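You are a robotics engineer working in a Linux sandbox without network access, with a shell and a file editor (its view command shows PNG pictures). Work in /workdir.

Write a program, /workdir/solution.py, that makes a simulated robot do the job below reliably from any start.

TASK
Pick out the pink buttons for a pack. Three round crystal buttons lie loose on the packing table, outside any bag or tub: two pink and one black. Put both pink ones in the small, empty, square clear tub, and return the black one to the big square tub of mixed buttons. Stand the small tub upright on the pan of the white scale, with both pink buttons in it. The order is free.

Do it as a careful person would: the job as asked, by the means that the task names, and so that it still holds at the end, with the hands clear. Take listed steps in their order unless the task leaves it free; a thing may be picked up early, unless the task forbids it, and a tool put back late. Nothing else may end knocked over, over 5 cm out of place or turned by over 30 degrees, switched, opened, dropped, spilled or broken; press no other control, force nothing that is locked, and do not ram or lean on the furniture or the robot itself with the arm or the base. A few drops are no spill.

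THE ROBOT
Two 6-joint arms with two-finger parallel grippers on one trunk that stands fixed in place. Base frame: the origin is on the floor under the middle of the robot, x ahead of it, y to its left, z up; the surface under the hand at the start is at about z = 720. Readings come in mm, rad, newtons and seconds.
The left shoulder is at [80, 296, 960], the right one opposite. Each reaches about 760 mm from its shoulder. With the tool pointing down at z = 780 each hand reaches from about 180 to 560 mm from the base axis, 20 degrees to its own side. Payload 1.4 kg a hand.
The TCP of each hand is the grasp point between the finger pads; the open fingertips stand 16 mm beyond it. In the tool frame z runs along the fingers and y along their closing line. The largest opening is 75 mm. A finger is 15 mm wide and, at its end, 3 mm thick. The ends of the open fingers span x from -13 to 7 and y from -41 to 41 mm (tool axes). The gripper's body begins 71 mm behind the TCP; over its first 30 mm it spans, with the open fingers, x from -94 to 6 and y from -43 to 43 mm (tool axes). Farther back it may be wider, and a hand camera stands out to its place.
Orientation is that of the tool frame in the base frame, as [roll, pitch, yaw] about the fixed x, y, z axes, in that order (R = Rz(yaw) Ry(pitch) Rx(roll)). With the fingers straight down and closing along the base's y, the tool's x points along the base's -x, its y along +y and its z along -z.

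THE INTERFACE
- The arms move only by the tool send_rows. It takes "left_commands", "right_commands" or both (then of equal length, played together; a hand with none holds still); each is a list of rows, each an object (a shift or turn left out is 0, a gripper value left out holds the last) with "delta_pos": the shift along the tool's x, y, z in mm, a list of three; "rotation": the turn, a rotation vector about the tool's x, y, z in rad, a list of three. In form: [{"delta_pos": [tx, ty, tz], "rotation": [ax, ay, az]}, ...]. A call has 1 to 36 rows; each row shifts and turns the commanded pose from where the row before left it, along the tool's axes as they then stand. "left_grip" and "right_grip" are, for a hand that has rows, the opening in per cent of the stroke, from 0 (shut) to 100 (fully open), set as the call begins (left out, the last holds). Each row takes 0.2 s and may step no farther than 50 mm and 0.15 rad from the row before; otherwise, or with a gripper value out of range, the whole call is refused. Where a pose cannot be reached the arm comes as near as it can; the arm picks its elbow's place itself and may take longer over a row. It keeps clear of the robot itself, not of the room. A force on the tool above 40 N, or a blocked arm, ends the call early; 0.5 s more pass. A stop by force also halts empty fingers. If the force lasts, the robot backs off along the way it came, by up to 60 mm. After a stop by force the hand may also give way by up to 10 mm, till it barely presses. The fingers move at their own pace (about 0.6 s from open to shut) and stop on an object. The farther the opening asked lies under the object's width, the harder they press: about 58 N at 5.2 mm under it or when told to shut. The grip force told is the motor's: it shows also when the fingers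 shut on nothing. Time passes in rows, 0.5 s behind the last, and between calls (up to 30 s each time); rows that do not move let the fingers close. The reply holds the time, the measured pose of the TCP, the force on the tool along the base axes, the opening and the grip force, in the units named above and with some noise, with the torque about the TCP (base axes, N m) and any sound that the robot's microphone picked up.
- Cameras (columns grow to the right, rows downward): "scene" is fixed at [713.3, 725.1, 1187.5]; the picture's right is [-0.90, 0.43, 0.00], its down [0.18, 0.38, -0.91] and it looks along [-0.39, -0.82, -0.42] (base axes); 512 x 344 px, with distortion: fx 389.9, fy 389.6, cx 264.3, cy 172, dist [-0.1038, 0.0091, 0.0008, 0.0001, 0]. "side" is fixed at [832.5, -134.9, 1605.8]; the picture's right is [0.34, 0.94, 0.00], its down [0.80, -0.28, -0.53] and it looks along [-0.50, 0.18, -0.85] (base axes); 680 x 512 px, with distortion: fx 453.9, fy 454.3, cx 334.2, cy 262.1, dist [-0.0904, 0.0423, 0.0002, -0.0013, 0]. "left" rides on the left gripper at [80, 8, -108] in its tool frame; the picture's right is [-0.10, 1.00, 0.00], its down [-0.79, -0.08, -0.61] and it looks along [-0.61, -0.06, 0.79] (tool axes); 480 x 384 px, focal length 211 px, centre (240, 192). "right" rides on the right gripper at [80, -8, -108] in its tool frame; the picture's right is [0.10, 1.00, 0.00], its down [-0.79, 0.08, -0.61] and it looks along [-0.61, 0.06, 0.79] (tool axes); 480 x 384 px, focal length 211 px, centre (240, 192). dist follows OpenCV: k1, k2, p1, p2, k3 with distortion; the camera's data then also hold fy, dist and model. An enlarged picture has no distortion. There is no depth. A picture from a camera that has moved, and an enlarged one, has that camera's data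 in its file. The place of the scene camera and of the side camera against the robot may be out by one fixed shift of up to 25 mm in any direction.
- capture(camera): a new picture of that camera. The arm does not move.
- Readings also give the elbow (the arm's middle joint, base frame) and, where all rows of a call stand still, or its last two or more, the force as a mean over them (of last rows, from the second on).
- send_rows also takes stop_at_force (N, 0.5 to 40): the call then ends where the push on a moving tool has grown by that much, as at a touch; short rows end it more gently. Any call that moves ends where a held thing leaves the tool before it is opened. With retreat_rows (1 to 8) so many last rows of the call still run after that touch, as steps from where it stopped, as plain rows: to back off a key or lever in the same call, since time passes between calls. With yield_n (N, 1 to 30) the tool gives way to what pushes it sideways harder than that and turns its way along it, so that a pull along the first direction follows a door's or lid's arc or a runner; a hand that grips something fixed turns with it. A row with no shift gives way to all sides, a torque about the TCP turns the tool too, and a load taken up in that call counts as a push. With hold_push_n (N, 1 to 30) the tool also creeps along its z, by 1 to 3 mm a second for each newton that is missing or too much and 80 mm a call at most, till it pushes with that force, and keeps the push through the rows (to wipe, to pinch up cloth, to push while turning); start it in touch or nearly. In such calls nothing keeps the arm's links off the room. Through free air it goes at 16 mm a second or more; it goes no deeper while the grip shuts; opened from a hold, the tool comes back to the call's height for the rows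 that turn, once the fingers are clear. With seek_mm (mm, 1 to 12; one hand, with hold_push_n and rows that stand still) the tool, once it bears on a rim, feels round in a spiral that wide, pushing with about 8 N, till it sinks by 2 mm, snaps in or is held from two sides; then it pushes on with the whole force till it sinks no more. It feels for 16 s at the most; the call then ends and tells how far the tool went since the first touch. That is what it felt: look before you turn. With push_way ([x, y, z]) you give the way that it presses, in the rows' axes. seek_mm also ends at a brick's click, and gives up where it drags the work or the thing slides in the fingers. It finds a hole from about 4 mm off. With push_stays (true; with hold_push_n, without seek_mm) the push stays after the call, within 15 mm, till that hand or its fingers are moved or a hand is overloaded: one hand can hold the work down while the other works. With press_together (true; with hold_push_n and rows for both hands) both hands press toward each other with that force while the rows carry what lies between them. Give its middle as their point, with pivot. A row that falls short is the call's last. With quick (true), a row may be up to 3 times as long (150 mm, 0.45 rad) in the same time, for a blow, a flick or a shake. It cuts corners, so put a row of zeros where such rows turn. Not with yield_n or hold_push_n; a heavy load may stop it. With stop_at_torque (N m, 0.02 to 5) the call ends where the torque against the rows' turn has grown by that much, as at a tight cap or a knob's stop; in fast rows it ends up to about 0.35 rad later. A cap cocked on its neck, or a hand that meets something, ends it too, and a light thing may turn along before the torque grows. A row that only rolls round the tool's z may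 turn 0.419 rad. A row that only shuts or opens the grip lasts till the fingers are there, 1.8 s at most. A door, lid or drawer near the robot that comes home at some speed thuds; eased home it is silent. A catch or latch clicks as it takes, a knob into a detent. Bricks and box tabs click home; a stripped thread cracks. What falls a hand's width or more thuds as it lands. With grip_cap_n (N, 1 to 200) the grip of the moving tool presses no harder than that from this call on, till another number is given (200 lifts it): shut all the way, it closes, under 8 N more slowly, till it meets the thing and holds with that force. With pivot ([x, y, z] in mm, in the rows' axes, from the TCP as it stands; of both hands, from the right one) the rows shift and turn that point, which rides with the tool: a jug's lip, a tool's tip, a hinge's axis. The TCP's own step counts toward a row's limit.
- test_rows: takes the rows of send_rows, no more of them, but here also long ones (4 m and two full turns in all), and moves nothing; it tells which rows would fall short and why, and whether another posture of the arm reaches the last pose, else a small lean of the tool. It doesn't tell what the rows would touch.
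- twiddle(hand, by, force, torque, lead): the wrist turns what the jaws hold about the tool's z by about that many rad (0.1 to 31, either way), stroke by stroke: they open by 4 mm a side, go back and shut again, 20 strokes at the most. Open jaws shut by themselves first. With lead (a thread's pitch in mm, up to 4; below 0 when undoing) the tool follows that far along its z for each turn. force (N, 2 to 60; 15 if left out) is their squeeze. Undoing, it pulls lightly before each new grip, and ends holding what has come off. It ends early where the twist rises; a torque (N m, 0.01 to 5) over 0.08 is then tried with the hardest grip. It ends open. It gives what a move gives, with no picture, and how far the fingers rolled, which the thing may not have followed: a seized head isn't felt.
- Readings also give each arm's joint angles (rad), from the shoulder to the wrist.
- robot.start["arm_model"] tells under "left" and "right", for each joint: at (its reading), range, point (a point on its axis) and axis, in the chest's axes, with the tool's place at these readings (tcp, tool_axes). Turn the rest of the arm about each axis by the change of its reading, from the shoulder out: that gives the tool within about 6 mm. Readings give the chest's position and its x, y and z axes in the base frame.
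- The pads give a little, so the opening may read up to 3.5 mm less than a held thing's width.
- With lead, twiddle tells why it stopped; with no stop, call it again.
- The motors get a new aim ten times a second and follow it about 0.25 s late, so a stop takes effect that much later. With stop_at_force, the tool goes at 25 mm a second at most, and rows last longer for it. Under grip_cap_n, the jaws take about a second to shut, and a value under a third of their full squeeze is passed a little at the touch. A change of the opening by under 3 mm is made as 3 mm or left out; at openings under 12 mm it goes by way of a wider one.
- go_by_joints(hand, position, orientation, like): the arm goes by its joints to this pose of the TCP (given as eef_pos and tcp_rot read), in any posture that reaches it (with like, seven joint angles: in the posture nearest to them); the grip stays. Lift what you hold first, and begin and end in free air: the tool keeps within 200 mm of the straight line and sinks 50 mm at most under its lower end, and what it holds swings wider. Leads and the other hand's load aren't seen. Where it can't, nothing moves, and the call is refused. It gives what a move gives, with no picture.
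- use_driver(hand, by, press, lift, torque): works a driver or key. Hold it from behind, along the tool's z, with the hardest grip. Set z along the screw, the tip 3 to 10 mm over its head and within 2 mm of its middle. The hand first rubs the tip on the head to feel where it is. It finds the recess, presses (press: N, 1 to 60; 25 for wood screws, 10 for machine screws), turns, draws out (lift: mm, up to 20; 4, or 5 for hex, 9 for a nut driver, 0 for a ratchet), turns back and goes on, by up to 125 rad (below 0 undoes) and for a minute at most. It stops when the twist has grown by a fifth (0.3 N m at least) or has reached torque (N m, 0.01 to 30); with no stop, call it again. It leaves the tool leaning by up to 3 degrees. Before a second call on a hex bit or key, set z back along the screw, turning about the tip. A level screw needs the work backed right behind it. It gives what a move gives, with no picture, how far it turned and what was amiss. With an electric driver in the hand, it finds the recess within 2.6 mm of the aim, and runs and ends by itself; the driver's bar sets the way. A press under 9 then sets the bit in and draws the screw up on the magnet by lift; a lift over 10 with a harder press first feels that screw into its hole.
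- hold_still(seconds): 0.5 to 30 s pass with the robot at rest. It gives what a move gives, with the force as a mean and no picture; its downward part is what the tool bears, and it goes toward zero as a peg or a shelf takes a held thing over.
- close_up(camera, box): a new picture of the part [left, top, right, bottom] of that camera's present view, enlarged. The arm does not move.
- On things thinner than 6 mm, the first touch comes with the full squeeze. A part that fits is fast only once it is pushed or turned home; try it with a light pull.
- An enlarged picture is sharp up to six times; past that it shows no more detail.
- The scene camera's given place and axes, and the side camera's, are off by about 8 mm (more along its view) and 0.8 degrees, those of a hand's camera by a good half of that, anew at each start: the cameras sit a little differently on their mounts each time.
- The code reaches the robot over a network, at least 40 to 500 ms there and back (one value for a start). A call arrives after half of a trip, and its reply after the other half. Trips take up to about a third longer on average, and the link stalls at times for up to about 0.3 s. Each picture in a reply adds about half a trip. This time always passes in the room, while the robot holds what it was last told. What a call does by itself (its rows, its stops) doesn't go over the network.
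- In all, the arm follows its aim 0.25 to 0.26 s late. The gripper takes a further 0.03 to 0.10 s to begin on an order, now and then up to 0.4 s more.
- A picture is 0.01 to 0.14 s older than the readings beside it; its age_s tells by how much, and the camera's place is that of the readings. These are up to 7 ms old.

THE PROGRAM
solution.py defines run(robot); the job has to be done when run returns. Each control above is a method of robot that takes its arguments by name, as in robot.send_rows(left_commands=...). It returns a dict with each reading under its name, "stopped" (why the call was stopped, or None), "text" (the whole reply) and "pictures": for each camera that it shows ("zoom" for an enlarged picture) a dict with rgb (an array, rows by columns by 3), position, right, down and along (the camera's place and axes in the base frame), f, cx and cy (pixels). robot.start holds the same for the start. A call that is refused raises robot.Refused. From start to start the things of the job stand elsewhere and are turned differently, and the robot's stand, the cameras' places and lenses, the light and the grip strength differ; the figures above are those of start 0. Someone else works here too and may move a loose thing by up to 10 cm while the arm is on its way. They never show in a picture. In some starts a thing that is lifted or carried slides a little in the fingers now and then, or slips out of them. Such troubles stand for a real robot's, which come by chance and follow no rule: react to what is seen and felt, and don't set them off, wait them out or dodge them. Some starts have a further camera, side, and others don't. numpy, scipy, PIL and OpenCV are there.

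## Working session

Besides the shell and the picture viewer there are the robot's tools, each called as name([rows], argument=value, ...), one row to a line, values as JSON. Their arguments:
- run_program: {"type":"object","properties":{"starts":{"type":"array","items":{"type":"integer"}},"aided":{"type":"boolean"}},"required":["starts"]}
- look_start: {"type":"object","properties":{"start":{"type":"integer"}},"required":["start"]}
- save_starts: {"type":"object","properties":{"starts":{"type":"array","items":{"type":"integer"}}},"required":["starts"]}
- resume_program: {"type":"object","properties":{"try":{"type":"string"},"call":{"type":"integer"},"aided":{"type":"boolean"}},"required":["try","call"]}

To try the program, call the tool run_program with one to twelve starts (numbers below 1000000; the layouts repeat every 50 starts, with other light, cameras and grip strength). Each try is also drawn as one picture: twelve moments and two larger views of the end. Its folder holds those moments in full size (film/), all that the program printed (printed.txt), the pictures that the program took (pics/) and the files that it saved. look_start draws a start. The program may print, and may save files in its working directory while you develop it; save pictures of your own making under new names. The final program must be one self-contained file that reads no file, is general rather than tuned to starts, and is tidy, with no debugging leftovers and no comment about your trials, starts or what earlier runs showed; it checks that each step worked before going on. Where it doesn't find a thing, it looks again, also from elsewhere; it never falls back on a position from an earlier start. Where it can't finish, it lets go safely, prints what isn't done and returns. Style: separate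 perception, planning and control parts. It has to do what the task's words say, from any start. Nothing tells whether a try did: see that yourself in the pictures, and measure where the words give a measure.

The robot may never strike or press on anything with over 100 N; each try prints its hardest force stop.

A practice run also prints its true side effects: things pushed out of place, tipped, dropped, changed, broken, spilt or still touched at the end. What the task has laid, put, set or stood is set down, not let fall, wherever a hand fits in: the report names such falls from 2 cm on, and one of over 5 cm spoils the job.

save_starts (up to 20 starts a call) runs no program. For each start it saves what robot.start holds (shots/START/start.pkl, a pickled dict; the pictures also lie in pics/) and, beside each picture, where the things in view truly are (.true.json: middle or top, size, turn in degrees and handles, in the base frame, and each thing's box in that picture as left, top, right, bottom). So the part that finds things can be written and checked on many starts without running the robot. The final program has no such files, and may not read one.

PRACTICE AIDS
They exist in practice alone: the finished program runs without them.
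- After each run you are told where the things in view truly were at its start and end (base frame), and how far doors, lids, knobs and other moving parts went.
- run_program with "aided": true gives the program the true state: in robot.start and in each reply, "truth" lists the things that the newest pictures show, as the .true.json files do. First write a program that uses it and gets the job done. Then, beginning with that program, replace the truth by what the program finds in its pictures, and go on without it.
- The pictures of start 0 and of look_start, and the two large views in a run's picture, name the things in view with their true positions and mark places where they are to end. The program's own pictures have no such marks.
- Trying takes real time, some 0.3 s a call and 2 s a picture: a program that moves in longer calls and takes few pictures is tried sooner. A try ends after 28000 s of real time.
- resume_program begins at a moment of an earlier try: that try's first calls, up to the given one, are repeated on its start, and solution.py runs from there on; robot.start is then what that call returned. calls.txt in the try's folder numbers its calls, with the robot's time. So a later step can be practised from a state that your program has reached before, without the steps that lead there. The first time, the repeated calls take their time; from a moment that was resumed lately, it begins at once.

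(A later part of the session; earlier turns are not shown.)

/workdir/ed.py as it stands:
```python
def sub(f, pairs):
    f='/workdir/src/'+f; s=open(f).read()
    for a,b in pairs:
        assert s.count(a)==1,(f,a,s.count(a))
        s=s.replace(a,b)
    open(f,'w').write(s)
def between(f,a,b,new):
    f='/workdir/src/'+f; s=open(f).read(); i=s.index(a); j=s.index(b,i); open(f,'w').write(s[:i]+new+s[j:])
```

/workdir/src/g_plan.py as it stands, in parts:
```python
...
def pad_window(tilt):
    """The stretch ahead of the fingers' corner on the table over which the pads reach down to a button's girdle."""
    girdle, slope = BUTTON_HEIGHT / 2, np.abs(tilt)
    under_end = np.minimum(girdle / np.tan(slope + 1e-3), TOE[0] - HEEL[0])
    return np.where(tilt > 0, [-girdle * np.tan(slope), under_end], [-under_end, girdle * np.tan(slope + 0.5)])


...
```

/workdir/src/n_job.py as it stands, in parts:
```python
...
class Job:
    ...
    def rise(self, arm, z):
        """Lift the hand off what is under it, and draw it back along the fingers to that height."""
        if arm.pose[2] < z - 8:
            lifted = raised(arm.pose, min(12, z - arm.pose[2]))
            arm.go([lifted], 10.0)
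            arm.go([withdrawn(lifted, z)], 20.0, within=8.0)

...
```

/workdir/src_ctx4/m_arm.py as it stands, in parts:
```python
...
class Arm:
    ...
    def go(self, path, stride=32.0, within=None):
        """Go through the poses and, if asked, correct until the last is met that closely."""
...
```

```bash
cd /workdir; cp -r src src_ctx5; grep -n -B40 -A14 'set_down' runs/023_start72/out.txt | tail -75 | cut -c1-220; cat runs/023_start72/printed.txt | tail -20
```

```text
193-[179]   sunk sunk=0.00 missed=9.61 limit=18.04
194-[180]   sunk sunk=0.41 missed=13.11 limit=18.04
195-[181]   sunk sunk=0.00 missed=16.20 limit=18.04
196-[182] lower touched=True off=[ 7.3 -5.3 14.8  0.   2.   0.3]
197:[182] set_down corner=[ 19.4 -17.9   5.8] opening=12.20
198-[183] grip side=l asked=[24.] width=24.10
199-[183] grip side=l asked=[24.] width=24.10
200-[183]   go side=l n=1 to=[520.6  -1.  754.  -35.5  26.    0.3] d=12.00 miss_before=[ 7.1 -5.3  1.8  0.2  2.   0.3]
201-[184]   go side=l n=1 to=[490.1  20.2 830.  -35.5  26.    0.3] d=92.01 miss_before=[ -5.1   3.6 -10.6   0.1  -1.7  -0.1]
202-[185]   go side=l n=1 to=[447.1  20.5 895.5 -35.8  20.    0. ] d=77.97 miss_before=[-0.   0.2  0.4  0.2 -0.4  0.1]
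203-[188] sight view=27 thing=small tub ok=True at=[504.2 -13.7 720. ] moved=[3.8 3.5 0. ] turned=0.19
204-[188] packed view=27 places=[[  0.6   3.9   5. ] [ 22.4 -11.3   5. ]]
205-[189] grip side=l asked=[28.] width=28.60
206-[189]   go side=l n=1 to=[563.5 233.9 849.   -7.2  20.    0. ] d=245.42 miss_before=[-0.4  2.8  0.5 -0.1 -0.2  0.1]
207-[192] sight view=28 thing=black button ok=True at=[596.  231.4 720. ] moved=[ 0.3 -0.5  0. ] turned=0.00
208-[192]   go side=l n=1 to=[569.3 234.8 815.   -7.3  18.    0. ] d=37.32 miss_before=[-1.9  0.3  2.5  0.1  0.3  0.2]
209-[194] sight view=29 thing=black button ok=True at=[596.2 231.5 720. ] moved=[0.2 0.1 0. ] turned=0.00
210-[194]   go side=l n=1 to=[594.5 231.7 765.4  -7.3  18.    0. ] d=56.50 miss_before=[ 0.2 -2.   1.1 -0.3  0.  -0.4]
211-[195]   go side=l n=1 to=[594.5 231.7 762.8  -7.3  18.    0. ] d=3.54 miss_before=[ 0.1  0.5  0.9  0.2 -0.1  0.3]
--
226-[204]   sunk sunk=1.66 missed=7.44 limit=17.96
227-[205]   sunk sunk=4.43 missed=9.28 limit=17.96
228-[205]   go side=l n=1 to=[594.5 231.7 736.1  -7.3  18.    0. ] d=3.88 miss_before=[ 1.3 -1.1 -4.  -0.   0.2  0. ]
229-[206]   sunk sunk=1.94 missed=0.00 limit=17.96
230-[206]   go side=l n=1 to=[594.5 231.7 734.1  -7.3  18.    0. ] d=3.95 miss_before=[1.3 1.3 1.6 0.1 0.4 0.1]
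231-[207]   sunk sunk=0.23 missed=1.56 limit=17.96
232-[208]   sunk sunk=0.22 missed=4.83 limit=17.96
233-[209]   sunk sunk=0.09 missed=8.11 limit=17.96
234-[210]   sunk sunk=0.10 missed=11.52 limit=17.96
235-[211]   sunk sunk=0.10 missed=14.93 limit=17.96
236-[212] lower touched=True off=[ 1.  -1.4 18.1 -0.2  0.4  0.1]
237-[213]   fit a=None
238-[213] straddle view=30 corner=[-2.3 -1.   0.1] floor=720.13 ahead=1.77 aside=-1.37 window=[-0.8  7.5] size=0.94 score=0.83 angles=[-0.2  0.4  0.1] tilt=18.36
239-[214] grip side=l asked=[0.] width=13.30
240-[214]   go side=l n=1 to=[597.7 230.3 749.5  -7.4  19.    0.3] d=12.00 miss_before=[ 3.3 -1.4  3.4 -0.1  1.   0.3]
241-[215]   go side=l n=1 to=[575.3 232.9 815.   -7.4  19.    0.3] d=79.66 miss_before=[ -1.7   0.2 -11.4  -0.   -0.4  -0. ]
242-[216]   go side=l n=1 to=[575.3 232.9 815.   -7.4  19.    0.3] d=10.76 miss_before=[-6.2  1.  -8.7  0.  -1.6  0. ]
243-[217]   go side=l n=1 to=[603.3  94.3 827.  -25.6  40.    0. ] d=141.88 miss_before=[ 0.   0.   0.7 -0.1 -0.2 -0. ]
244-[219] sight view=31 thing=big tub ok=True at=[712.9 -20.5 720. ] moved=[  5.5 -10.8   0. ] turned=1.23
245-[219]   go side=l n=1 to=[606.6  81.2 827.  -24.3  40.    0. ] d=15.10 miss_before=[ 0.7  1.8  1.5  0.3  0.2 -0.4]
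246-[220]   go side=l n=1 to=[635.1  68.3 789.8 -24.3  40.    0. ] d=50.25 miss_before=[-0.6  0.3  1.5 -0.6  0.3 -0. ]
247-[221]   go side=l n=1 to=[656.5  58.7 799.3 -24.3  40.    0. ] d=19.60 miss_before=[ 4.6 -0.2 13.   0.4  0.9  0.7]
248-[222]   sunk sunk=16.12 missed=0.00 limit=21.44
249-[222]   go side=l n=1 to=[656.5  58.7 783.2 -24.3  40.    0. ] d=5.94 miss_before=[ -4.7   0.9 -12.6   0.   -1.7  -0.3]
250-[223]   sunk sunk=0.00 missed=0.00 limit=21.44
251-[224]   sunk sunk=2.09 missed=3.50 limit=21.44
252-[225]   sunk sunk=0.79 missed=4.91 limit=21.44
253-[226]   sunk sunk=2.70 missed=7.62 limit=21.44
254-[226]   go side=l n=1 to=[656.5  58.7 794.1 -24.3  40.    0. ] d=13.90 miss_before=[12.1 -5.9 14.5 -0.1  4.2  0.2]
255-[227]   sunk sunk=0.25 missed=0.00 limit=21.44
256-[228]   sunk sunk=1.03 missed=3.25 limit=21.44
257-[229]   sunk sunk=0.34 missed=5.72 limit=21.44
258-[230]   sunk sunk=2.01 missed=8.87 limit=21.44
259-[231]   sunk sunk=1.48 missed=10.36 limit=21.44
260-[232]   sunk sunk=1.85 missed=12.37 limit=21.44
261-[233]   sunk sunk=1.45 missed=14.02 limit=21.44
262-[234]   sunk sunk=1.47 missed=16.07 limit=21.44
263-[235]   sunk sunk=1.76 missed=18.10 limit=21.44
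264-[236]   sunk sunk=1.39 missed=19.84 limit=21.44
265-[237] lower touched=True off=[19.  -6.4 14.7  0.1  4.9  0.3]
266:[237] set_down corner=[ 44.7 -62.8  49.2] opening=12.60
267-[238] grip side=l asked=[24.] width=23.80
268-[238] grip side=l asked=[24.] width=23.80
269-[238]   go side=l n=1 to=[674.6  53.8 796.6 -24.1  44.3   0. ] d=12.00 miss_before=[18.1 -4.8 -9.5  0.2  4.3  0. ]
270-[239]   go side=l n=1 to=[644.8  67.1 830.  -24.1  44.3   0. ] d=50.29 miss_before=[-10.    3.2 -11.7   0.   -2.3  -0.2]
271-[240]   go side=l n=1 to=[644.8  67.1 830.  -24.1  44.3   0. ] d=31.56 miss_before=[-16.6   6.5 -26.1  -0.1  -5.   -0.2]
272-[241]   go side=l n=1 to=[571.4  49.6 887.7 -26.1  40.    0. ] d=92.41 miss_before=[-4.7  1.8 -1.  -0.  -1.5 -0.1]
273-[244] sight view=32 thing=big tub ok=True at=[697.8 -13.6 720. ] moved=[-15.1   6.9   0. ] turned=1.88
274-[245] grip side=r asked=[26.] width=26.90
275-[245]   go side=l n=1 to=[250. 430. 980.  25.   0.   0.] d=510.70 miss_before=[ 4.  -3.7  6.2 -0.4  1.2 -0.1]
276-[246]   go side=r n=1 to=[ 506.1 -285.9  948.4    2.2   20.     0. ] d=296.33 miss_before=[ 0.3 -2.9 -4.2 -0.3 -1.  -0.8]
277-[249] sight view=33 thing=scale ok=True at=[ 610.2 -278.4  720. ] moved=[0.2 1.  0. ] turned=-0.12
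278-[249]   go side=r n=1 to=[477.6 -33.  902.9  32.7  10.    0. ] d=257.35 miss_before=[-0.8  1.4  1.9  0.   0.3  0.5]
279-[252] sight view=34 thing=small tub ok=True at=[505.3 -11.3 720. ] moved=[-0.7  2.6  0. ] turned=-0.70
280-[252]   go side=r n=1 to=[487.9 -66.5 809.  -10.4   8.    6. ] d=101.40 miss_before=[ 0.2 -1.   1.7  0.4  0.1 -0.1]
Done.
```

```bash
cd /workdir; for d in runs/020_* runs/023_* runs/016_*; do echo $d; grep -E 'straddle|grip.*asked=\[0\.\]' $d/out.txt | grep -B1 'grip' | grep -v '^--' | sed -E 's/.*ahead=([-0-9.]+) aside=([-0-9.]+) window=(\[[^]]*\]).*tilt=([-0-9.]+)/  ahead \1 aside \2 win \3 tilt \4/; s/.*width=/   -> /' | paste - - ; done 2>/dev/null | cut -c1-120
```

```text
runs/020_start52
  ahead 5.89 aside 0.97 win [-0.3 12. ] tilt 7.35	   -> 12.80
  ahead 4.49 aside 0.61 win [-0.3 12. ] tilt 7.58	   -> 13.00
  ahead 8.38 aside -0.49 win [-0.3 12. ] tilt 7.63	   -> 13.00
runs/020_start53
  ahead 2.75 aside 0.37 win [-0.3 12. ] tilt 7.75	   -> 13.40
  ahead 4.34 aside -0.13 win [-0.8  7.8] tilt 17.73	   -> 13.40
  ahead 4.72 aside -1.69 win [-0.4 12. ] tilt 8.12	   -> 12.80
runs/020_start54
  ahead 6.66 aside -0.37 win [-0.3 12. ] tilt 7.63	   -> 12.70
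  ahead 1.78 aside -3.12 win [-2.4  2.6] tilt 43.31	   -> 0.00
  ahead -0.44 aside -0.61 win [-2.4  2.6] tilt 43.71	   -> 12.40
  ahead -0.48 aside -2.03 win [-2.4  2.6] tilt 44.25	   -> 0.00
  ahead 5.68 aside -0.77 win [-0.3 12. ] tilt 7.73	   -> 13.00
runs/020_start55
  ahead 2.57 aside -1.99 win [-0.6 10.8] tilt 12.96	   -> 12.70
  ahead 8.14 aside 0.05 win [-0.3 12. ] tilt 7.53	   -> 13.30
  ahead 6.15 aside -1.33 win [-0.3 12. ] tilt 7.66	   -> 13.00
runs/020_start56
  ahead 5.59 aside -0.34 win [-0.3 12. ] tilt 7.97	   -> 12.80
  ahead 3.23 aside 1.42 win [-0.3 12. ] tilt 7.71	   -> 12.50
  ahead 3.48 aside 0.88 win [-0.3 12. ] tilt 7.80	   -> 12.80
runs/020_start57
  ahead 6.18 aside -1.74 win [-0.3 12. ] tilt 7.92	   -> 13.40
  ahead 3.42 aside -0.14 win [-0.6 10.3] tilt 13.65	   -> 13.20
  ahead 3.51 aside -1.36 win [-0.4 12. ] tilt 8.21	   -> 13.20
runs/020_start60
  ahead 6.63 aside -0.88 win [-0.3 12. ] tilt 7.85	   -> 12.80
  ahead 6.38 aside -1.17 win [-0.3 12. ] tilt 7.62	   -> 13.20
  ahead -0.15 aside -0.83 win [-1.6  3.9] tilt 32.73	   -> 11.60
runs/020_start61
  ahead 3.65 aside 0.54 win [-0.6 11. ] tilt 12.79	   -> 13.20
  ahead 3.69 aside 0.20 win [-0.4 12. ] tilt 8.00	   -> 13.20
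  ahead 0.79 aside 2.03 win [-1.1  5.8] tilt 23.37	   -> 12.60
runs/023_start54
  ahead 2.96 aside -1.28 win [-0.4 12. ] tilt 8.09	   -> 13.00
  ahead -1.58 aside -1.86 win [-4.6  3.9] tilt -28.70	   -> 12.70
  ahead 4.81 aside -0.37 win [-0.3 12. ] tilt 7.77	   -> 13.00
runs/023_start65
  ahead 4.07 aside 1.33 win [-0.3 12. ] tilt 7.83	   -> 13.00
  ahead 5.06 aside -2.15 win [-0.3 12. ] tilt 7.83	   -> 13.00
  ahead -4.39 aside 2.75 win [-11.5   2.2] tilt -12.22	   -> 13.30
runs/023_start72
  ahead 7.32 aside -0.77 win [-0.3 12. ] tilt 7.35	   -> 12.60
  ahead -0.83 aside 0.62 win [-1.7  3.8] tilt 33.54	   -> 12.90
  ahead 1.77 aside -1.37 win [-0.8  7.5] tilt 18.36	   -> 13.30
runs/023_start75
  ahead 4.70 aside 0.24 win [-0.3 12. ] tilt 7.76	   -> 12.80
  ahead 4.61 aside 0.06 win [-0.4 12. ] tilt 8.26	   -> 13.30
  ahead -0.38 aside -1.26 win [-1.6  3.8] tilt 33.13	   -> 13.00
runs/023_start77
  ahead 2.99 aside 1.34 win [-0.3 12. ] tilt 7.47	   -> 12.70
  ahead 0.64 aside 0.51 win [-1.6  3.9] tilt 32.85	   -> 13.00
  ahead 5.83 aside -1.42 win [-0.3 12. ] tilt 7.56	   -> 13.30
runs/023_start83
  ahead 0.49 aside 2.02 win [-3.5  5.1] tilt -35.33	   -> 13.20
  ahead 2.27 aside 1.48 win [-3.7  4.8] tilt -34.03	   -> 12.60
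  ahead 3.93 aside -0.36 win [-0.6 10.8] tilt 12.94	   -> 13.20
runs/023_start86
  ahead 5.32 aside -0.86 win [-0.4 12. ] tilt 8.00	   -> 13.20
  ahead 2.40 aside 0.80 win [-0.4 12. ] tilt 8.30	   -> 13.00
  ahead 0.77 aside -1.39 win [-1.8  3.4] tilt 36.50	   -> 12.70
runs/016_start1
  ahead 1.56 aside -0.50 win [-0.8  7.6] tilt 18.11	   -> 12.60
  ahead -3.67 aside 1.70 win [-6.8  2.9] tilt -20.20	   -> 12.60
  ahead 6.06 aside -2.11 win [-0.3 12. ] tilt 7.92	   -> 13.20
runs/016_start21
  ahead 2.70 aside -0.84 win [-0.3 12. ] tilt 7.88	   -> 13.20
  ahead 4.27 aside -1.00 win [-0.3 12. ] tilt 7.94	   -> 12.50
  ahead 4.54 aside -2.90 win [-0.4 12. ] tilt 8.08	   -> 12.50
runs/016_start27
  ahead 3.00 aside -1.00 win [-0.4 12. ] tilt 8.02	   -> 12.60
  ahead -2.04 aside -0.73 win [-2.4  2.6] tilt 44.20	   -> 12.60
  ahead 2.77 aside -1.24 win [-0.4 12. ] tilt 8.32	   -> 12.90
runs/016_start28
  ahead 4.03 aside -0.30 win [-0.3 12. ] tilt 7.61	   -> 13.30
  ahead 3.32 aside -0.73 win [-0.3 12. ] tilt 7.69	   -> 13.30
  ahead 5.54 aside -0.20 win [-0.3 12. ] tilt 7.93	   -> 13.30
runs/016_start33
  ahead 0.41 aside -0.27 win [-3.7  4.8] tilt -33.79	   -> 12.90
  ahead -0.55 aside -1.15 win [-2.4  2.6] tilt 43.47	   -> 12.90
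  ahead 4.58 aside -0.31 win [-0.6 11.1] tilt 12.65	   -> 13.20
runs/016_start9
  ahead 3.81 aside -0.58 win [-0.3 12. ] tilt 7.73	   -> 13.20
  ahead 7.97 aside -1.19 win [-0.3 12. ] tilt 7.29	   -> 13.20
  ahead 5.22 aside -0.71 win [-0.3 12. ] tilt 7.58	   -> 12.70
```

```bash
cd /workdir; cat t25.py | head -40; python t25.py 2>&1 | cut -c1-200 | head -60
```

```text
from t17 import *
def one(s):
    W,P=world(s); o=f'{s:2d}'
    for b in W.buttons:
        r={h:p.pick(b) for h,p in P.items()}; h=min(r,key=lambda h:r[h][0]); c,g=r[h]
        room=min(P[h].assess(withdrawn(g[None],z),hand_points(28))[1][0] for z in (g[2],770,815))
        o+=f' |{h[0]}{c:5.1f} y{np.degrees(g[3]):4.0f} t{np.degrees(g[4]):3.0f} r{room:3.0f} v{len(P[h].viewpoints(b,248))}'
    o+=' ||'
    for h,p in P.items(): o+=f' {h[0]}{p.deposit(W.things[SMALL_TUB])[0]:4.1f}'
    p=P['left']; c,g=p.deposit(W.things[BIG_TUB]); o+=f' B{c:4.1f} t{np.degrees(g[4]):3.0f} z{lowest_corner(g)[2]-720:.0f}'
    o+=f" T{P['right'].pinch(W.things[SMALL_TUB],W.things[SCALE].place(PAN_CENTRE))[0]:4.1f}"
    return o
if __name__=='__main__':
  with Pool(2) as p:
    for o in p.imap(one,[int(a) for a in sys.argv[1:]] or range(40)): print(o)
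 0 |r  0.0 y  44 t  8 r 42 v3 |l  2.0 y -14 t 18 r 19 v3 |l  0.2 y  -7 t  8 r 32 v3 || l 0.5 r 0.6 B 0.8 t  6 z9 T 3.8
 1 |l  0.7 y -96 t  8 r 18 v3 |l  2.7 y  42 t-12 r 19 v3 |l  0.7 y  -2 t  8 r 55 v3 || l 1.1 r 2.4 B 0.5 t  6 z9 T 4.3
 2 |r  0.3 y  38 t  8 r 38 v3 |l  0.0 y   7 t  8 r 96 v3 |l  0.7 y   5 t  8 r131 v3 || l 0.4 r 1.0 B 2.2 t 24 z9 T 3.4
 3 |l  0.9 y -62 t  8 r 23 v3 |l  0.3 y -42 t  8 r 20 v3 |l  0.3 y  -8 t  8 r 87 v3 || l 0.7 r 0.8 B 2.2 t 15 z9 T 3.1
 4 |r  0.1 y  55 t  8 r 27 v3 |l  5.7 y  81 t-27 r 32 v3 |l  0.5 y  -2 t  8 r 19 v3 || l 0.6 r 0.7 B 1.5 t 15 z9 T 3.3
 5 |r  2.6 y  -2 t 13 r 12 v3 |l  0.4 y   1 t  8 r 55 v3 |l  0.0 y  12 t  8 r 73 v3 || l 0.3 r 2.0 B 2.0 t 15 z9 T 5.0
 6 |r  0.6 y  70 t  8 r 30 v3 |l  0.1 y  -9 t  8 r 85 v3 |l  0.6 y   2 t  8 r106 v3 || l 0.5 r 0.5 B 1.8 t 15 z9 T 3.2
 7 |r  0.0 y  35 t  8 r 31 v3 |l  0.2 y -17 t  8 r 21 v3 |l  1.1 y  15 t  8 r 23 v3 || l 0.7 r 0.6 B 2.2 t 24 z9 T 3.2
 8 |r  3.9 y  76 t-20 r 14 v3 |l  0.3 y -11 t  8 r 24 v3 |l  2.3 y  44 t-12 r 21 v3 || l 0.5 r 1.5 B 2.3 t 24 z9 T 4.1
 9 |l  0.3 y -60 t  8 r 26 v3 |l  0.0 y -18 t  8 r 28 v3 |l  0.1 y -14 t  8 r 24 v3 || l 1.6 r 5.2 B 0.8 t  6 z9 T 4.2
10 |l  0.6 y -91 t  8 r 18 v3 |l  0.0 y  -7 t  8 r 56 v3 |l  5.5 y  -4 t 33 r 29 v3 || l 1.2 r 1.5 B 1.5 t 15 z9 T 3.9
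11 |r  0.0 y  17 t  8 r 45 v3 |l  2.5 y -11 t 23 r 20 v3 |l  1.0 y   5 t  8 r 26 v3 || l 0.7 r 0.4 B 1.6 t 15 z9 T 3.4
12 |r  0.0 y  30 t  8 r 43 v3 |l  0.5 y   4 t  8 r132 v3 |l  0.3 y  15 t  8 r194 v3 || l 0.6 r 0.7 B 2.8 t 24 z9 T 3.7
13 |l  0.5 y -36 t  8 r 25 v3 |l  2.5 y   1 t 13 r 14 v3 |l  0.4 y -12 t  8 r 31 v3 || l 0.7 r 0.8 B 3.1 t 32 z9 T 3.9
14 |r  0.0 y  24 t  8 r 28 v3 |l  0.7 y -12 t  8 r 65 v3 |l  0.4 y  -8 t  8 r 64 v3 || l 0.7 r 0.7 B 2.3 t 15 z9 T 2.9
15 |l  0.3 y -72 t  8 r 22 v3 |l  4.7 y  -1 t 13 r  9 v3 |l  0.0 y   3 t  8 r 92 v3 || l 0.9 r 0.8 B 0.6 t  6 z9 T 4.4
16 |r  0.1 y  43 t  8 r 57 v3 |l  0.3 y  -4 t  8 r 74 v3 |l  0.6 y   3 t  8 r 43 v3 || l 0.4 r 1.0 B 2.7 t 24 z9 T 3.6
17 |r  0.3 y  21 t  8 r 21 v3 |l  0.0 y  -5 t  8 r 38 v3 |l  0.6 y   6 t  8 r112 v3 || l 0.5 r 1.0 B 1.2 t  6 z9 T 4.3
18 |r  0.1 y  74 t  8 r 28 v3 |l  3.7 y  -2 t 28 r 13 v3 |l  0.4 y   2 t  8 r 76 v3 || l 0.7 r 0.9 B 2.1 t 24 z9 T 3.3
19 |r  0.0 y  16 t  8 r 24 v3 |l  1.3 y -15 t 13 r 21 v3 |l  3.4 y  -1 t 28 r210 v3 || l 0.6 r 0.3 B 2.6 t 24 z9 T 4.2
20 |r  0.0 y  37 t  8 r 22 v3 |l  0.0 y  -8 t  8 r 64 v3 |l  0.0 y  11 t  8 r107 v3 || l 0.7 r 0.5 B 0.7 t  6 z9 T 3.3
21 |l  0.6 y -90 t  8 r 19 v3 |l  0.0 y   6 t  8 r 45 v3 |l  0.3 y   8 t  8 r 82 v3 || l 1.2 r 1.5 B 0.6 t  6 z9 T 4.3
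22 |r  0.0 y  34 t  8 r 42 v3 |l  1.3 y  -7 t 13 r 88 v3 |l  5.4 y  -3 t 33 r132 v3 || l 1.4 r 1.3 B19.4 t 40 z25 T 5.0
23 |l  0.3 y -52 t  8 r 28 v3 |l  0.1 y   4 t  8 r 54 v3 |l  0.2 y   6 t  8 r 90 v3 || l 0.3 r 2.1 B 0.9 t  6 z9 T 4.7
24 |r  0.2 y  58 t  8 r 29 v3 |l  1.3 y   0 t 13 r 24 v3 |l  0.4 y -12 t  8 r 57 v3 || l 0.5 r 0.5 B 1.9 t 15 z9 T 3.7
25 |r  0.1 y  52 t  8 r 30 v3 |l  6.5 y -17 t 33 r 16 v3 |l  0.0 y  -9 t  8 r 57 v3 || l 0.7 r 0.9 B 1.5 t 15 z9 T 3.3
26 |r  1.2 y  73 t  8 r 28 v3 |l  0.6 y  -9 t  8 r 52 v3 |l  1.3 y  -6 t 13 r 81 v3 || l 0.3 r 1.3 B 2.1 t 24 z9 T 3.9
27 |r  0.0 y  52 t  8 r 23 v3 |l 14.7 y -20 t 40 r  3 v3 |l  0.5 y  -1 t  8 r 18 v3 || l 0.6 r 1.6 B 2.0 t 24 z9 T 5.0
28 |r  0.6 y  62 t  8 r 27 v3 |l  0.3 y -44 t  8 r 19 v3 |l  0.3 y  -4 t  8 r 90 v3 || l 0.8 r 0.5 B 0.8 t  6 z9 T 3.0
29 |r  0.1 y  31 t  8 r 28 v3 |l  0.7 y  -2 t  8 r 63 v3 |l  0.3 y   1 t  8 r 85 v3 || l 0.5 r 0.9 B 1.2 t  6 z9 T 3.5
30 |r  0.4 y  20 t  8 r 18 v3 |l  0.0 y -13 t  8 r 37 v3 |l  0.5 y -51 t  8 r 22 v3 || l 0.4 r 0.9 B 1.3 t  6 z9 T 3.1
31 |r  0.0 y  36 t  8 r 30 v3 |l  3.4 y -49 t 28 r 14 v3 |l  0.4 y   7 t  8 r 97 v3 || l 0.4 r 1.5 B 2.3 t 15 z9 T 4.3
32 |r 12.5 y   7 t-33 r  4 v2 |l  0.2 y -45 t  8 r 21 v3 |l  0.0 y -14 t  8 r 32 v3 || l 0.4 r 0.7 B 1.4 t 15 z9 T 2.9
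33 |r  4.6 y  67 t-33 r 15 v3 |l  6.0 y  85 t-33 r 26 v3 |l  1.4 y -16 t 13 r 19 v3 || l 1.3 r 2.9 B 0.9 t  6 z9 T 3.6
34 |r  0.2 y  40 t  8 r 29 v3 |l  0.6 y   3 t  8 r 22 v3 |l  0.3 y  42 t  8 r 26 v3 || l 0.4 r 1.0 B 1.3 t  6 z9 T 3.5
35 |r  1.5 y  72 t 13 r 22 v3 |l  1.8 y  -6 t 18 r 62 v3 |l  0.4 y   4 t  8 r127 v3 || l 0.4 r 1.3 B 3.9 t 32 z9 T 4.3
36 |r  0.2 y  35 t  8 r 41 v3 |l  7.7 y -30 t 37 r 18 v3 |l  0.3 y   1 t  8 r 81 v3 || l 0.4 r 0.8 B 2.9 t 32 z9 T 3.8
37 |r  0.0 y  40 t  8 r 26 v3 |l  5.4 y -15 t 33 r 46 v3 |l  0.3 y -17 t  8 r 64 v3 || l 0.6 r 0.9 B 7.7 t 40 z9 T 4.5
38 |l  0.9 y -79 t  8 r 20 v3 |l  1.3 y   8 t 13 r 82 v3 |l  0.2 y  12 t  8 r110 v3 || l 0.5 r 0.8 B 0.5 t  6 z9 T 4.2
39 |l  0.2 y -52 t  8 r 37 v3 |l  1.2 y   5 t 13 r134 v3 |l  0.1 y   8 t  8 r118 v3 || l 0.7 r 0.7 B 0.5 t  6 z9 T 3.9
```

```bash
cd /workdir; python - <<'E'
from ed import *
sub('n_job.py',[("""            arm.go([lifted], 10.0)
""","""            arm.go([lifted], 10.0, within=7.0)
""")])
sub('g_plan.py',[('''    """The stretch ahead of the fingers' corner on the table over which the pads reach down to a button's girdle."""
''','''    """The stretch ahead of the fingers' corner on the table over which the pads reach down to a button's girdle.

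    What lies behind the toe does not count, because the hand tends to creep forward as its jaws shut.
    """
'''),("[-girdle * np.tan(slope), under_end]","[0 * slope, under_end]")])
E
./build.sh
```

```text
1561 solution.py
```

run_program(starts=[122,82,58,63,68,81,87,85])

```text
start 122: the program ran to its end; ended at 342 s after 312 calls; force stops 0; side effects: none; picture: runs/024_start122/film.png
truly, at the start (base frame, mm): small tub middle [499.0, -18.0, 745.0], turned -99.0 degrees; crystal button middle [322.0, -126.0, 723.0], turned -179.0 degrees; button scale pan top [628.0, -280.0, 738.0], turned -90.0 degrees; square tub middle [713.0, -13.0, 754.0], turned -102.0 degrees; button scale tare button middle [524.0, -335.0, 739.0], slid to -0.0 (shut 0.0, open 2.0); hanging shirt middle [516.0, 755.0, 1187.0], its own corners [[219.0, 767.0, 918.0], [814.0, 741.0, 876.0], [713.0, 755.0, 1479.0], [314.0, 755.0, 1482.0]], 12% lying open
truly, at the end (base frame, mm): crystal button middle [643.0, -237.0, 745.0], turned -135.0 degrees; small tub middle [632.0, -282.0, 763.0], turned -140.0 degrees; crystal button middle [617.0, -275.0, 745.0], turned 171.0 degrees; button scale pan top [628.0, -280.0, 738.0], turned -90.0 degrees; crystal button middle [646.0, 76.0, 735.0], turned 155.0 degrees; square tub middle [690.0, 1.0, 754.0], turned -100.0 degrees; button scale tare button middle [524.0, -335.0, 739.0], slid to -0.0 (shut 0.0, open 2.0)
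truly, parts that move: button scale tare button slides from 0 (shut) to 2 (open) mm: -0 at the start, -0 to -0 on the way, -0 at the end
Done.

start 82: the program ran to its end; ended at 350 s after 245 calls; force stops 0; side effects: none; picture: runs/024_start82/film.png
truly, at the start (base frame, mm): crystal button middle [295.0, 205.0, 723.0], turned 122.0 degrees; small tub middle [279.0, 71.0, 745.0], turned -48.0 degrees; crystal button middle [176.0, -103.0, 723.0], turned 156.0 degrees; button scale pan top [478.0, -180.0, 738.0], turned -90.0 degrees; crystal button middle [398.0, 215.0, 723.0], turned 107.0 degrees; square tub middle [589.0, 87.0, 754.0], turned -91.0 degrees; button scale tare button middle [374.0, -235.0, 739.0], slid to -0.0 (shut 0.0, open 2.0); button scale middle [460.0, -180.0, 729.0], turned -90.0 degrees; lilac crystal button middle [552.0, 287.0, 723.0], turned -6.0 degrees; lilac crystal button middle [564.0, 262.0, 723.0], turned 26.0 degrees; lilac crystal button middle [566.0, 280.0, 723.0], turned 5.0 degrees; lilac crystal button middle [567.0, 297.0, 723.0], turned -76.0 degrees; lilac crystal button middle [578.0, 268.0, 723.0], turned 86.0 degrees; small zip bag middle [584.0, 287.0, 724.0], its own corners [[532.0, 296.0, 725.0], [556.0, 242.0, 725.0], [637.0, 278.0, 722.0], [612.0, 332.0, 721.0]], 100% lying open; lilac crystal button middle [581.0, 301.0, 723.0], turned -36.0 degrees; lilac crystal button middle [586.0, 287.0, 723.0], turned -86.0 degrees
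truly, at the end (base frame, mm): crystal button middle [490.0, -164.0, 745.0], turned 57.0 degrees; small tub middle [481.0, -180.0, 763.0], turned -88.0 degrees; crystal button middle [476.0, -199.0, 745.0], turned 36.0 degrees; button scale pan top [478.0, -180.0, 738.0], turned -90.0 degrees; crystal button middle [559.0, 79.0, 738.0], turned 87.0 degrees; square tub middle [589.0, 87.0, 754.0], turned -91.0 degrees; button scale tare button middle [374.0, -235.0, 739.0], slid to -0.0 (shut 0.0, open 2.0); lilac crystal button middle [475.0, 484.0, 728.0], turned 84.0 degrees; lilac crystal button middle [474.0, 499.0, 728.0], turned 55.0 degrees; lilac crystal button middle [489.0, 487.0, 729.0], turned -66.0 degrees; lilac crystal button middle [488.0, 500.0, 730.0], turned 84.0 degrees; lilac crystal button middle [498.0, 476.0, 732.0], turned -13.0 degrees; narrow zip bag of seven lilac buttons middle [504.0, 488.0, 735.0], its own corners [[457.0, 511.0, 730.0], [460.0, 459.0, 729.0], [553.0, 464.0, 738.0], [549.0, 517.0, 739.0]], 100% lying open; lilac crystal button middle [501.0, 495.0, 732.0], turned -43.0 degrees; lilac crystal button middle [501.0, 530.0, 733.0], turned -53.0 degrees; narrow zip bag of lilac buttons and one blue middle [508.0, 488.0, 727.0], its own corners [[556.0, 464.0, 729.0], [553.0, 517.0, 729.0], [460.0, 512.0, 726.0], [463.0, 459.0, 725.0]], 100% lying open
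truly, parts that move: button scale tare button slides from 0 (shut) to 2 (open) mm: -0 at the start, -0 to -0 on the way, -0 at the end
Done.

start 58: the program ran to its end; ended at 354 s after 241 calls; force stops 0; side effects: none; picture: runs/024_start58/film.png
truly, at the start (base frame, mm): crystal button middle [371.0, 253.0, 723.0], turned 25.0 degrees; small tub middle [363.0, 148.0, 745.0], turned 25.0 degrees; crystal button middle [213.0, -19.0, 723.0], turned 93.0 degrees; button scale pan top [528.0, -180.0, 738.0], turned -90.0 degrees; crystal button middle [488.0, 216.0, 723.0], turned 25.0 degrees; square tub middle [614.0, 45.0, 754.0], turned -3.0 degrees; button scale tare button middle [424.0, -235.0, 739.0], slid to -0.0 (shut 0.0, open 2.0); button scale middle [510.0, -180.0, 729.0], turned -90.0 degrees; lilac crystal button middle [603.0, 287.0, 723.0], turned -6.0 degrees; lilac crystal button middle [614.0, 261.0, 723.0], turned 26.0 degrees; lilac crystal button middle [616.0, 280.0, 723.0], turned 4.0 degrees; lilac crystal button middle [617.0, 296.0, 723.0], turned -76.0 degrees; lilac crystal button middle [628.0, 268.0, 723.0], turned 86.0 degrees; small zip bag middle [634.0, 287.0, 724.0], its own corners [[582.0, 296.0, 725.0], [606.0, 242.0, 725.0], [687.0, 277.0, 722.0], [662.0, 332.0, 721.0]], 100% lying open; lilac crystal button middle [631.0, 301.0, 723.0], turned -36.0 degrees; lilac crystal button middle [636.0, 287.0, 723.0], turned -86.0 degrees
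truly, at the end (base frame, mm): crystal button middle [514.0, -182.0, 745.0], turned -27.0 degrees; small tub middle [528.0, -180.0, 763.0], turned -1.0 degrees; crystal button middle [527.0, -155.0, 745.0], turned 128.0 degrees; button scale pan top [528.0, -180.0, 738.0], turned -90.0 degrees; crystal button middle [586.0, 80.0, 740.0], turned 30.0 degrees; square tub middle [614.0, 45.0, 754.0], turned -3.0 degrees; button scale tare button middle [424.0, -235.0, 739.0], slid to -0.0 (shut 0.0, open 2.0); lilac crystal button middle [524.0, 499.0, 728.0], turned 55.0 degrees; lilac crystal button middle [538.0, 500.0, 730.0], turned 84.0 degrees; narrow zip bag of seven lilac buttons middle [554.0, 488.0, 735.0], its own corners [[507.0, 511.0, 730.0], [510.0, 459.0, 729.0], [603.0, 464.0, 738.0], [599.0, 517.0, 739.0]], 100% lying open; lilac crystal button middle [551.0, 495.0, 732.0], turned -43.0 degrees; lilac crystal button middle [522.0, 584.0, 728.0], turned -72.0 degrees; narrow zip bag of eight lilac buttons middle [550.0, 542.0, 734.0], its own corners [[597.0, 518.0, 728.0], [594.0, 571.0, 729.0], [502.0, 566.0, 738.0], [505.0, 513.0, 737.0]], 100% lying open; narrow zip bag of lilac buttons and one blue middle [558.0, 488.0, 727.0], its own corners [[606.0, 464.0, 729.0], [603.0, 517.0, 729.0], [510.0, 512.0, 726.0], [513.0, 459.0, 725.0]], 100% lying open; oblong tub middle [552.0, 542.0, 745.0], turned -87.0 degrees; lilac crystal button middle [535.0, 586.0, 730.0], turned -35.0 degrees
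truly, parts that move: button scale tare button slides from 0 (shut) to 2 (open) mm: -0 at the start, -0 to -0 on the way, -0 at the end
Done.

start 63: the program ran to its end; ended at 300 s after 238 calls; force stops 0; side effects: none; picture: runs/024_start63/film.png
truly, at the start (base frame, mm): crystal button middle [576.0, 174.0, 723.0], turned 163.0 degrees; small tub middle [286.0, 121.0, 745.0], turned -88.0 degrees; crystal button middle [453.0, 19.0, 723.0], turned -1.0 degrees; button scale pan top [578.0, -180.0, 738.0], turned -90.0 degrees; crystal button middle [513.0, 201.0, 723.0], turned -169.0 degrees; square tub middle [650.0, 37.0, 754.0], turned 96.0 degrees; button scale tare button middle [474.0, -235.0, 739.0], slid to -0.0 (shut 0.0, open 2.0); button scale middle [560.0, -180.0, 729.0], turned -90.0 degrees; lilac crystal button middle [652.0, 287.0, 723.0], turned -6.0 degrees; lilac crystal button middle [664.0, 262.0, 723.0], turned 26.0 degrees; lilac crystal button middle [666.0, 280.0, 723.0], turned 5.0 degrees; lilac crystal button middle [667.0, 297.0, 723.0], turned -76.0 degrees; lilac crystal button middle [678.0, 268.0, 723.0], turned 86.0 degrees
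truly, at the end (base frame, mm): crystal button middle [581.0, -178.0, 745.0], turned 23.0 degrees; small tub middle [579.0, -179.0, 763.0], turned -144.0 degrees; crystal button middle [600.0, -163.0, 745.0], turned -81.0 degrees; button scale pan top [578.0, -180.0, 738.0], turned -90.0 degrees; crystal button middle [605.0, 92.0, 741.0], turned -168.0 degrees; square tub middle [649.0, 39.0, 754.0], turned 95.0 degrees; button scale tare button middle [474.0, -235.0, 739.0], slid to -0.0 (shut 0.0, open 2.0); narrow zip bag of eight lilac buttons middle [600.0, 542.0, 734.0], its own corners [[647.0, 518.0, 728.0], [644.0, 571.0, 729.0], [552.0, 566.0, 738.0], [555.0, 513.0, 737.0]], 100% lying open; oblong tub middle [602.0, 543.0, 745.0], turned -87.0 degrees; narrow zip bag of blue buttons middle [603.0, 543.0, 727.0], its own corners [[555.0, 566.0, 729.0], [558.0, 514.0, 729.0], [651.0, 519.0, 726.0], [648.0, 572.0, 726.0]], 100% lying open
truly, parts that move: button scale tare button slides from 0 (shut) to 2 (open) mm: -0 at the start, -0 to -0 on the way, -0 at the end
Done.

start 68: the program ran to its end; ended at 353 s after 286 calls; force stops 0; side effects: none; picture: runs/024_start68/film.png
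truly, at the start (base frame, mm): crystal button middle [518.0, 318.0, 723.0], turned 35.0 degrees; small tub middle [234.0, 89.0, 745.0], turned -101.0 degrees; crystal button middle [240.0, -73.0, 723.0], turned -99.0 degrees; button scale pan top [528.0, -180.0, 738.0], turned -90.0 degrees; crystal button middle [492.0, 166.0, 723.0], turned -10.0 degrees; square tub middle [631.0, 104.0, 754.0], turned -91.0 degrees; button scale tare button middle [424.0, -235.0, 739.0], slid to -0.0 (shut 0.0, open 2.0); button scale middle [510.0, -180.0, 729.0], turned -90.0 degrees; lilac crystal button middle [524.0, 499.0, 728.0], turned 55.0 degrees; crystal button middle [523.0, 534.0, 727.0], turned -24.0 degrees; lilac crystal button middle [525.0, 484.0, 728.0], turned 84.0 degrees; crystal button middle [524.0, 549.0, 727.0], turned -37.0 degrees; lilac crystal button middle [522.0, 584.0, 728.0], turned -72.0 degrees; lilac crystal button middle [538.0, 500.0, 730.0], turned 84.0 degrees; crystal button middle [522.0, 610.0, 728.0], turned -18.0 degrees; lilac crystal button middle [529.0, 598.0, 728.0], turned -48.0 degrees
truly, at the end (base frame, mm): crystal button middle [551.0, -185.0, 745.0], turned -133.0 degrees; small tub middle [527.0, -176.0, 763.0], turned 163.0 degrees; crystal button middle [519.0, -176.0, 745.0], turned 178.0 degrees; button scale pan top [528.0, -180.0, 738.0], turned -90.0 degrees; crystal button middle [599.0, 130.0, 735.0], turned 168.0 degrees; square tub middle [631.0, 104.0, 754.0], turned -91.0 degrees; button scale tare button middle [424.0, -235.0, 739.0], slid to -0.0 (shut 0.0, open 2.0); lilac crystal button middle [525.0, 484.0, 728.0], turned 84.0 degrees; lilac crystal button middle [524.0, 499.0, 728.0], turned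 55.0 degrees; crystal button middle [523.0, 534.0, 727.0], turned -24.0 degrees; lilac crystal button middle [538.0, 500.0, 730.0], turned 84.0 degrees; crystal button middle [524.0, 549.0, 727.0], turned -37.0 degrees; narrow zip bag of seven lilac buttons middle [554.0, 488.0, 735.0], its own corners [[507.0, 511.0, 730.0], [510.0, 459.0, 729.0], [603.0, 464.0, 738.0], [599.0, 517.0, 739.0]], 100% lying open; lilac crystal button middle [551.0, 495.0, 732.0], turned -43.0 degrees; lilac crystal button middle [522.0, 584.0, 728.0], turned -72.0 degrees; lilac crystal button middle [551.0, 530.0, 733.0], turned -53.0 degrees
truly, parts that move: button scale tare button slides from 0 (shut) to 2 (open) mm: -0 at the start, -0 to -0 on the way, -0 at the end
Setback: the left arm was stopped: stopped in row 1 (left hand): the held thing left the tool; the commanded pose is now the measured one.
Done.

start 81: the program ran to its end; ended at 345 s after 275 calls; force stops 1, the hardest at 40 N; side effects: none; picture: runs/024_start81/film.png
truly, at the start (base frame, mm): crystal button middle [479.0, 157.0, 723.0], turned -168.0 degrees; small tub middle [335.0, 170.0, 745.0], turned -164.0 degrees; crystal button middle [347.0, -89.0, 723.0], turned -141.0 degrees; button scale pan top [528.0, -180.0, 738.0], turned -90.0 degrees; crystal button middle [510.0, 355.0, 723.0], turned -143.0 degrees; square tub middle [625.0, 64.0, 754.0], turned -162.0 degrees; button scale tare button middle [424.0, -235.0, 739.0], slid to -0.0 (shut 0.0, open 2.0); button scale middle [510.0, -180.0, 729.0], turned -90.0 degrees; lilac crystal button middle [603.0, 287.0, 723.0], turned -6.0 degrees; lilac crystal button middle [614.0, 261.0, 723.0], turned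 26.0 degrees; lilac crystal button middle [616.0, 280.0, 723.0], turned 4.0 degrees; lilac crystal button middle [617.0, 296.0, 723.0], turned -76.0 degrees; lilac crystal button middle [534.0, 474.0, 729.0], turned 42.0 degrees; lilac crystal button middle [525.0, 484.0, 728.0], turned 84.0 degrees; lilac crystal button middle [628.0, 268.0, 723.0], turned 86.0 degrees; lilac crystal button middle [548.0, 476.0, 732.0], turned -13.0 degrees
truly, at the end (base frame, mm): crystal button middle [520.0, -167.0, 745.0], turned -130.0 degrees; small tub middle [531.0, -175.0, 763.0], turned 179.0 degrees; crystal button middle [508.0, -185.0, 745.0], turned -90.0 degrees; button scale pan top [528.0, -180.0, 738.0], turned -90.0 degrees; crystal button middle [574.0, 117.0, 737.0], turned 142.0 degrees; square tub middle [624.0, 66.0, 754.0], turned -163.0 degrees; button scale tare button middle [424.0, -235.0, 739.0], slid to -0.0 (shut 0.0, open 2.0); lilac crystal button middle [525.0, 484.0, 728.0], turned 84.0 degrees; lilac crystal button middle [524.0, 499.0, 728.0], turned 55.0 degrees; lilac crystal button middle [534.0, 474.0, 729.0], turned 42.0 degrees; crystal button middle [523.0, 534.0, 727.0], turned -24.0 degrees; lilac crystal button middle [539.0, 487.0, 729.0], turned -66.0 degrees; lilac crystal button middle [538.0, 500.0, 730.0], turned 84.0 degrees; lilac crystal button middle [548.0, 476.0, 732.0], turned -13.0 degrees; narrow zip bag of seven lilac buttons middle [554.0, 488.0, 735.0], its own corners [[507.0, 511.0, 730.0], [510.0, 459.0, 729.0], [603.0, 464.0, 738.0], [599.0, 517.0, 739.0]], 100% lying open; lilac crystal button middle [551.0, 495.0, 732.0], turned -43.0 degrees
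truly, parts that move: button scale tare button slides from 0 (shut) to 2 (open) mm: -0 at the start, -0 to -0 on the way, -0 at the end
Setback: the left arm was stopped: stopped in row 1 (left hand): the force on the tool passed its limit at 40 N (the readings are from after the stop); the commanded pose is now the measured one.
Done.

start 87: the program ran to its end; ended at 318 s after 265 calls; force stops 0; side effects: none; picture: runs/024_start87/film.png
truly, at the start (base frame, mm): crystal button middle [488.0, 171.0, 723.0], turned -8.0 degrees; small tub middle [355.0, 50.0, 745.0], turned 24.0 degrees; crystal button middle [298.0, -147.0, 723.0], turned -162.0 degrees; button scale pan top [628.0, -280.0, 738.0], turned -90.0 degrees; crystal button middle [650.0, 138.0, 723.0], turned -142.0 degrees; square tub middle [650.0, -58.0, 754.0], turned 166.0 degrees; button scale tare button middle [524.0, -335.0, 739.0], slid to -0.0 (shut 0.0, open 2.0); button scale middle [610.0, -280.0, 729.0], turned -90.0 degrees
truly, at the end (base frame, mm): crystal button middle [650.0, -268.0, 745.0], turned -123.0 degrees; small tub middle [629.0, -278.0, 763.0], turned -65.0 degrees; crystal button middle [621.0, -259.0, 745.0], turned 118.0 degrees; button scale pan top [628.0, -280.0, 738.0], turned -90.0 degrees; crystal button middle [624.0, 22.0, 736.0], turned 161.0 degrees; square tub middle [642.0, -53.0, 754.0], turned 169.0 degrees; button scale tare button middle [524.0, -335.0, 739.0], slid to -0.0 (shut 0.0, open 2.0)
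truly, parts that move: button scale tare button slides from 0 (shut) to 2 (open) mm: -0 at the start, -0 to -0 on the way, -0 at the end
Done.

start 85: the program ran to its end; ended at 419 s after 300 calls; force stops 0; side effects: none; picture: runs/024_start85/film.png
truly, at the start (base frame, mm): crystal button middle [607.0, 247.0, 723.0], turned -4.0 degrees; small tub middle [377.0, 116.0, 745.0], turned -162.0 degrees; crystal button middle [489.0, -4.0, 723.0], turned 114.0 degrees; button scale pan top [578.0, -180.0, 738.0], turned -90.0 degrees; crystal button middle [525.0, 329.0, 723.0], turned -124.0 degrees; square tub middle [661.0, 30.0, 754.0], turned 76.0 degrees; button scale tare button middle [474.0, -235.0, 739.0], slid to -0.0 (shut 0.0, open 2.0); button scale middle [560.0, -180.0, 729.0], turned -90.0 degrees; lilac crystal button middle [653.0, 287.0, 723.0], turned -6.0 degrees; lilac crystal button middle [664.0, 261.0, 723.0], turned 26.0 degrees; lilac crystal button middle [666.0, 280.0, 723.0], turned 4.0 degrees; lilac crystal button middle [667.0, 296.0, 723.0], turned -76.0 degrees; lilac crystal button middle [584.0, 474.0, 729.0], turned 42.0 degrees; lilac crystal button middle [678.0, 268.0, 723.0], turned 86.0 degrees; lilac crystal button middle [575.0, 484.0, 728.0], turned 84.0 degrees; small zip bag middle [684.0, 287.0, 724.0], its own corners [[632.0, 296.0, 725.0], [656.0, 242.0, 725.0], [737.0, 277.0, 722.0], [712.0, 332.0, 721.0]], 100% lying open
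truly, at the end (base frame, mm): crystal button middle [601.0, -166.0, 745.0], turned -58.0 degrees; small tub middle [580.0, -175.0, 763.0], turned 170.0 degrees; crystal button middle [576.0, -155.0, 745.0], turned 167.0 degrees; button scale pan top [578.0, -180.0, 738.0], turned -90.0 degrees; crystal button middle [636.0, 63.0, 737.0], turned 130.0 degrees; square tub middle [661.0, 30.0, 754.0], turned 76.0 degrees; button scale tare button middle [474.0, -235.0, 739.0], slid to -0.0 (shut 0.0, open 2.0); lilac crystal button middle [575.0, 484.0, 728.0], turned 84.0 degrees; lilac crystal button middle [584.0, 474.0, 729.0], turned 42.0 degrees; lilac crystal button middle [589.0, 487.0, 729.0], turned -66.0 degrees; lilac crystal button middle [598.0, 476.0, 732.0], turned -13.0 degrees; narrow zip bag of seven lilac buttons middle [604.0, 488.0, 735.0], its own corners [[557.0, 511.0, 730.0], [560.0, 459.0, 729.0], [653.0, 464.0, 738.0], [649.0, 517.0, 739.0]], 100% lying open; lilac crystal button middle [601.0, 495.0, 732.0], turned -43.0 degrees; lilac crystal button middle [607.0, 481.0, 727.0], turned -59.0 degrees; narrow zip bag of lilac buttons and one blue middle [608.0, 488.0, 727.0], its own corners [[656.0, 464.0, 729.0], [653.0, 517.0, 729.0], [560.0, 512.0, 726.0], [563.0, 459.0, 725.0]], 100% lying open; narrow zip bag of eight lilac buttons middle [600.0, 542.0, 734.0], its own corners [[647.0, 518.0, 728.0], [644.0, 571.0, 729.0], [552.0, 566.0, 738.0], [555.0, 513.0, 737.0]], 100% lying open
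truly, parts that move: button scale tare button slides from 0 (shut) to 2 (open) mm: -0 at the start, -0 to -0 on the way, -0 at the end
Done.
```

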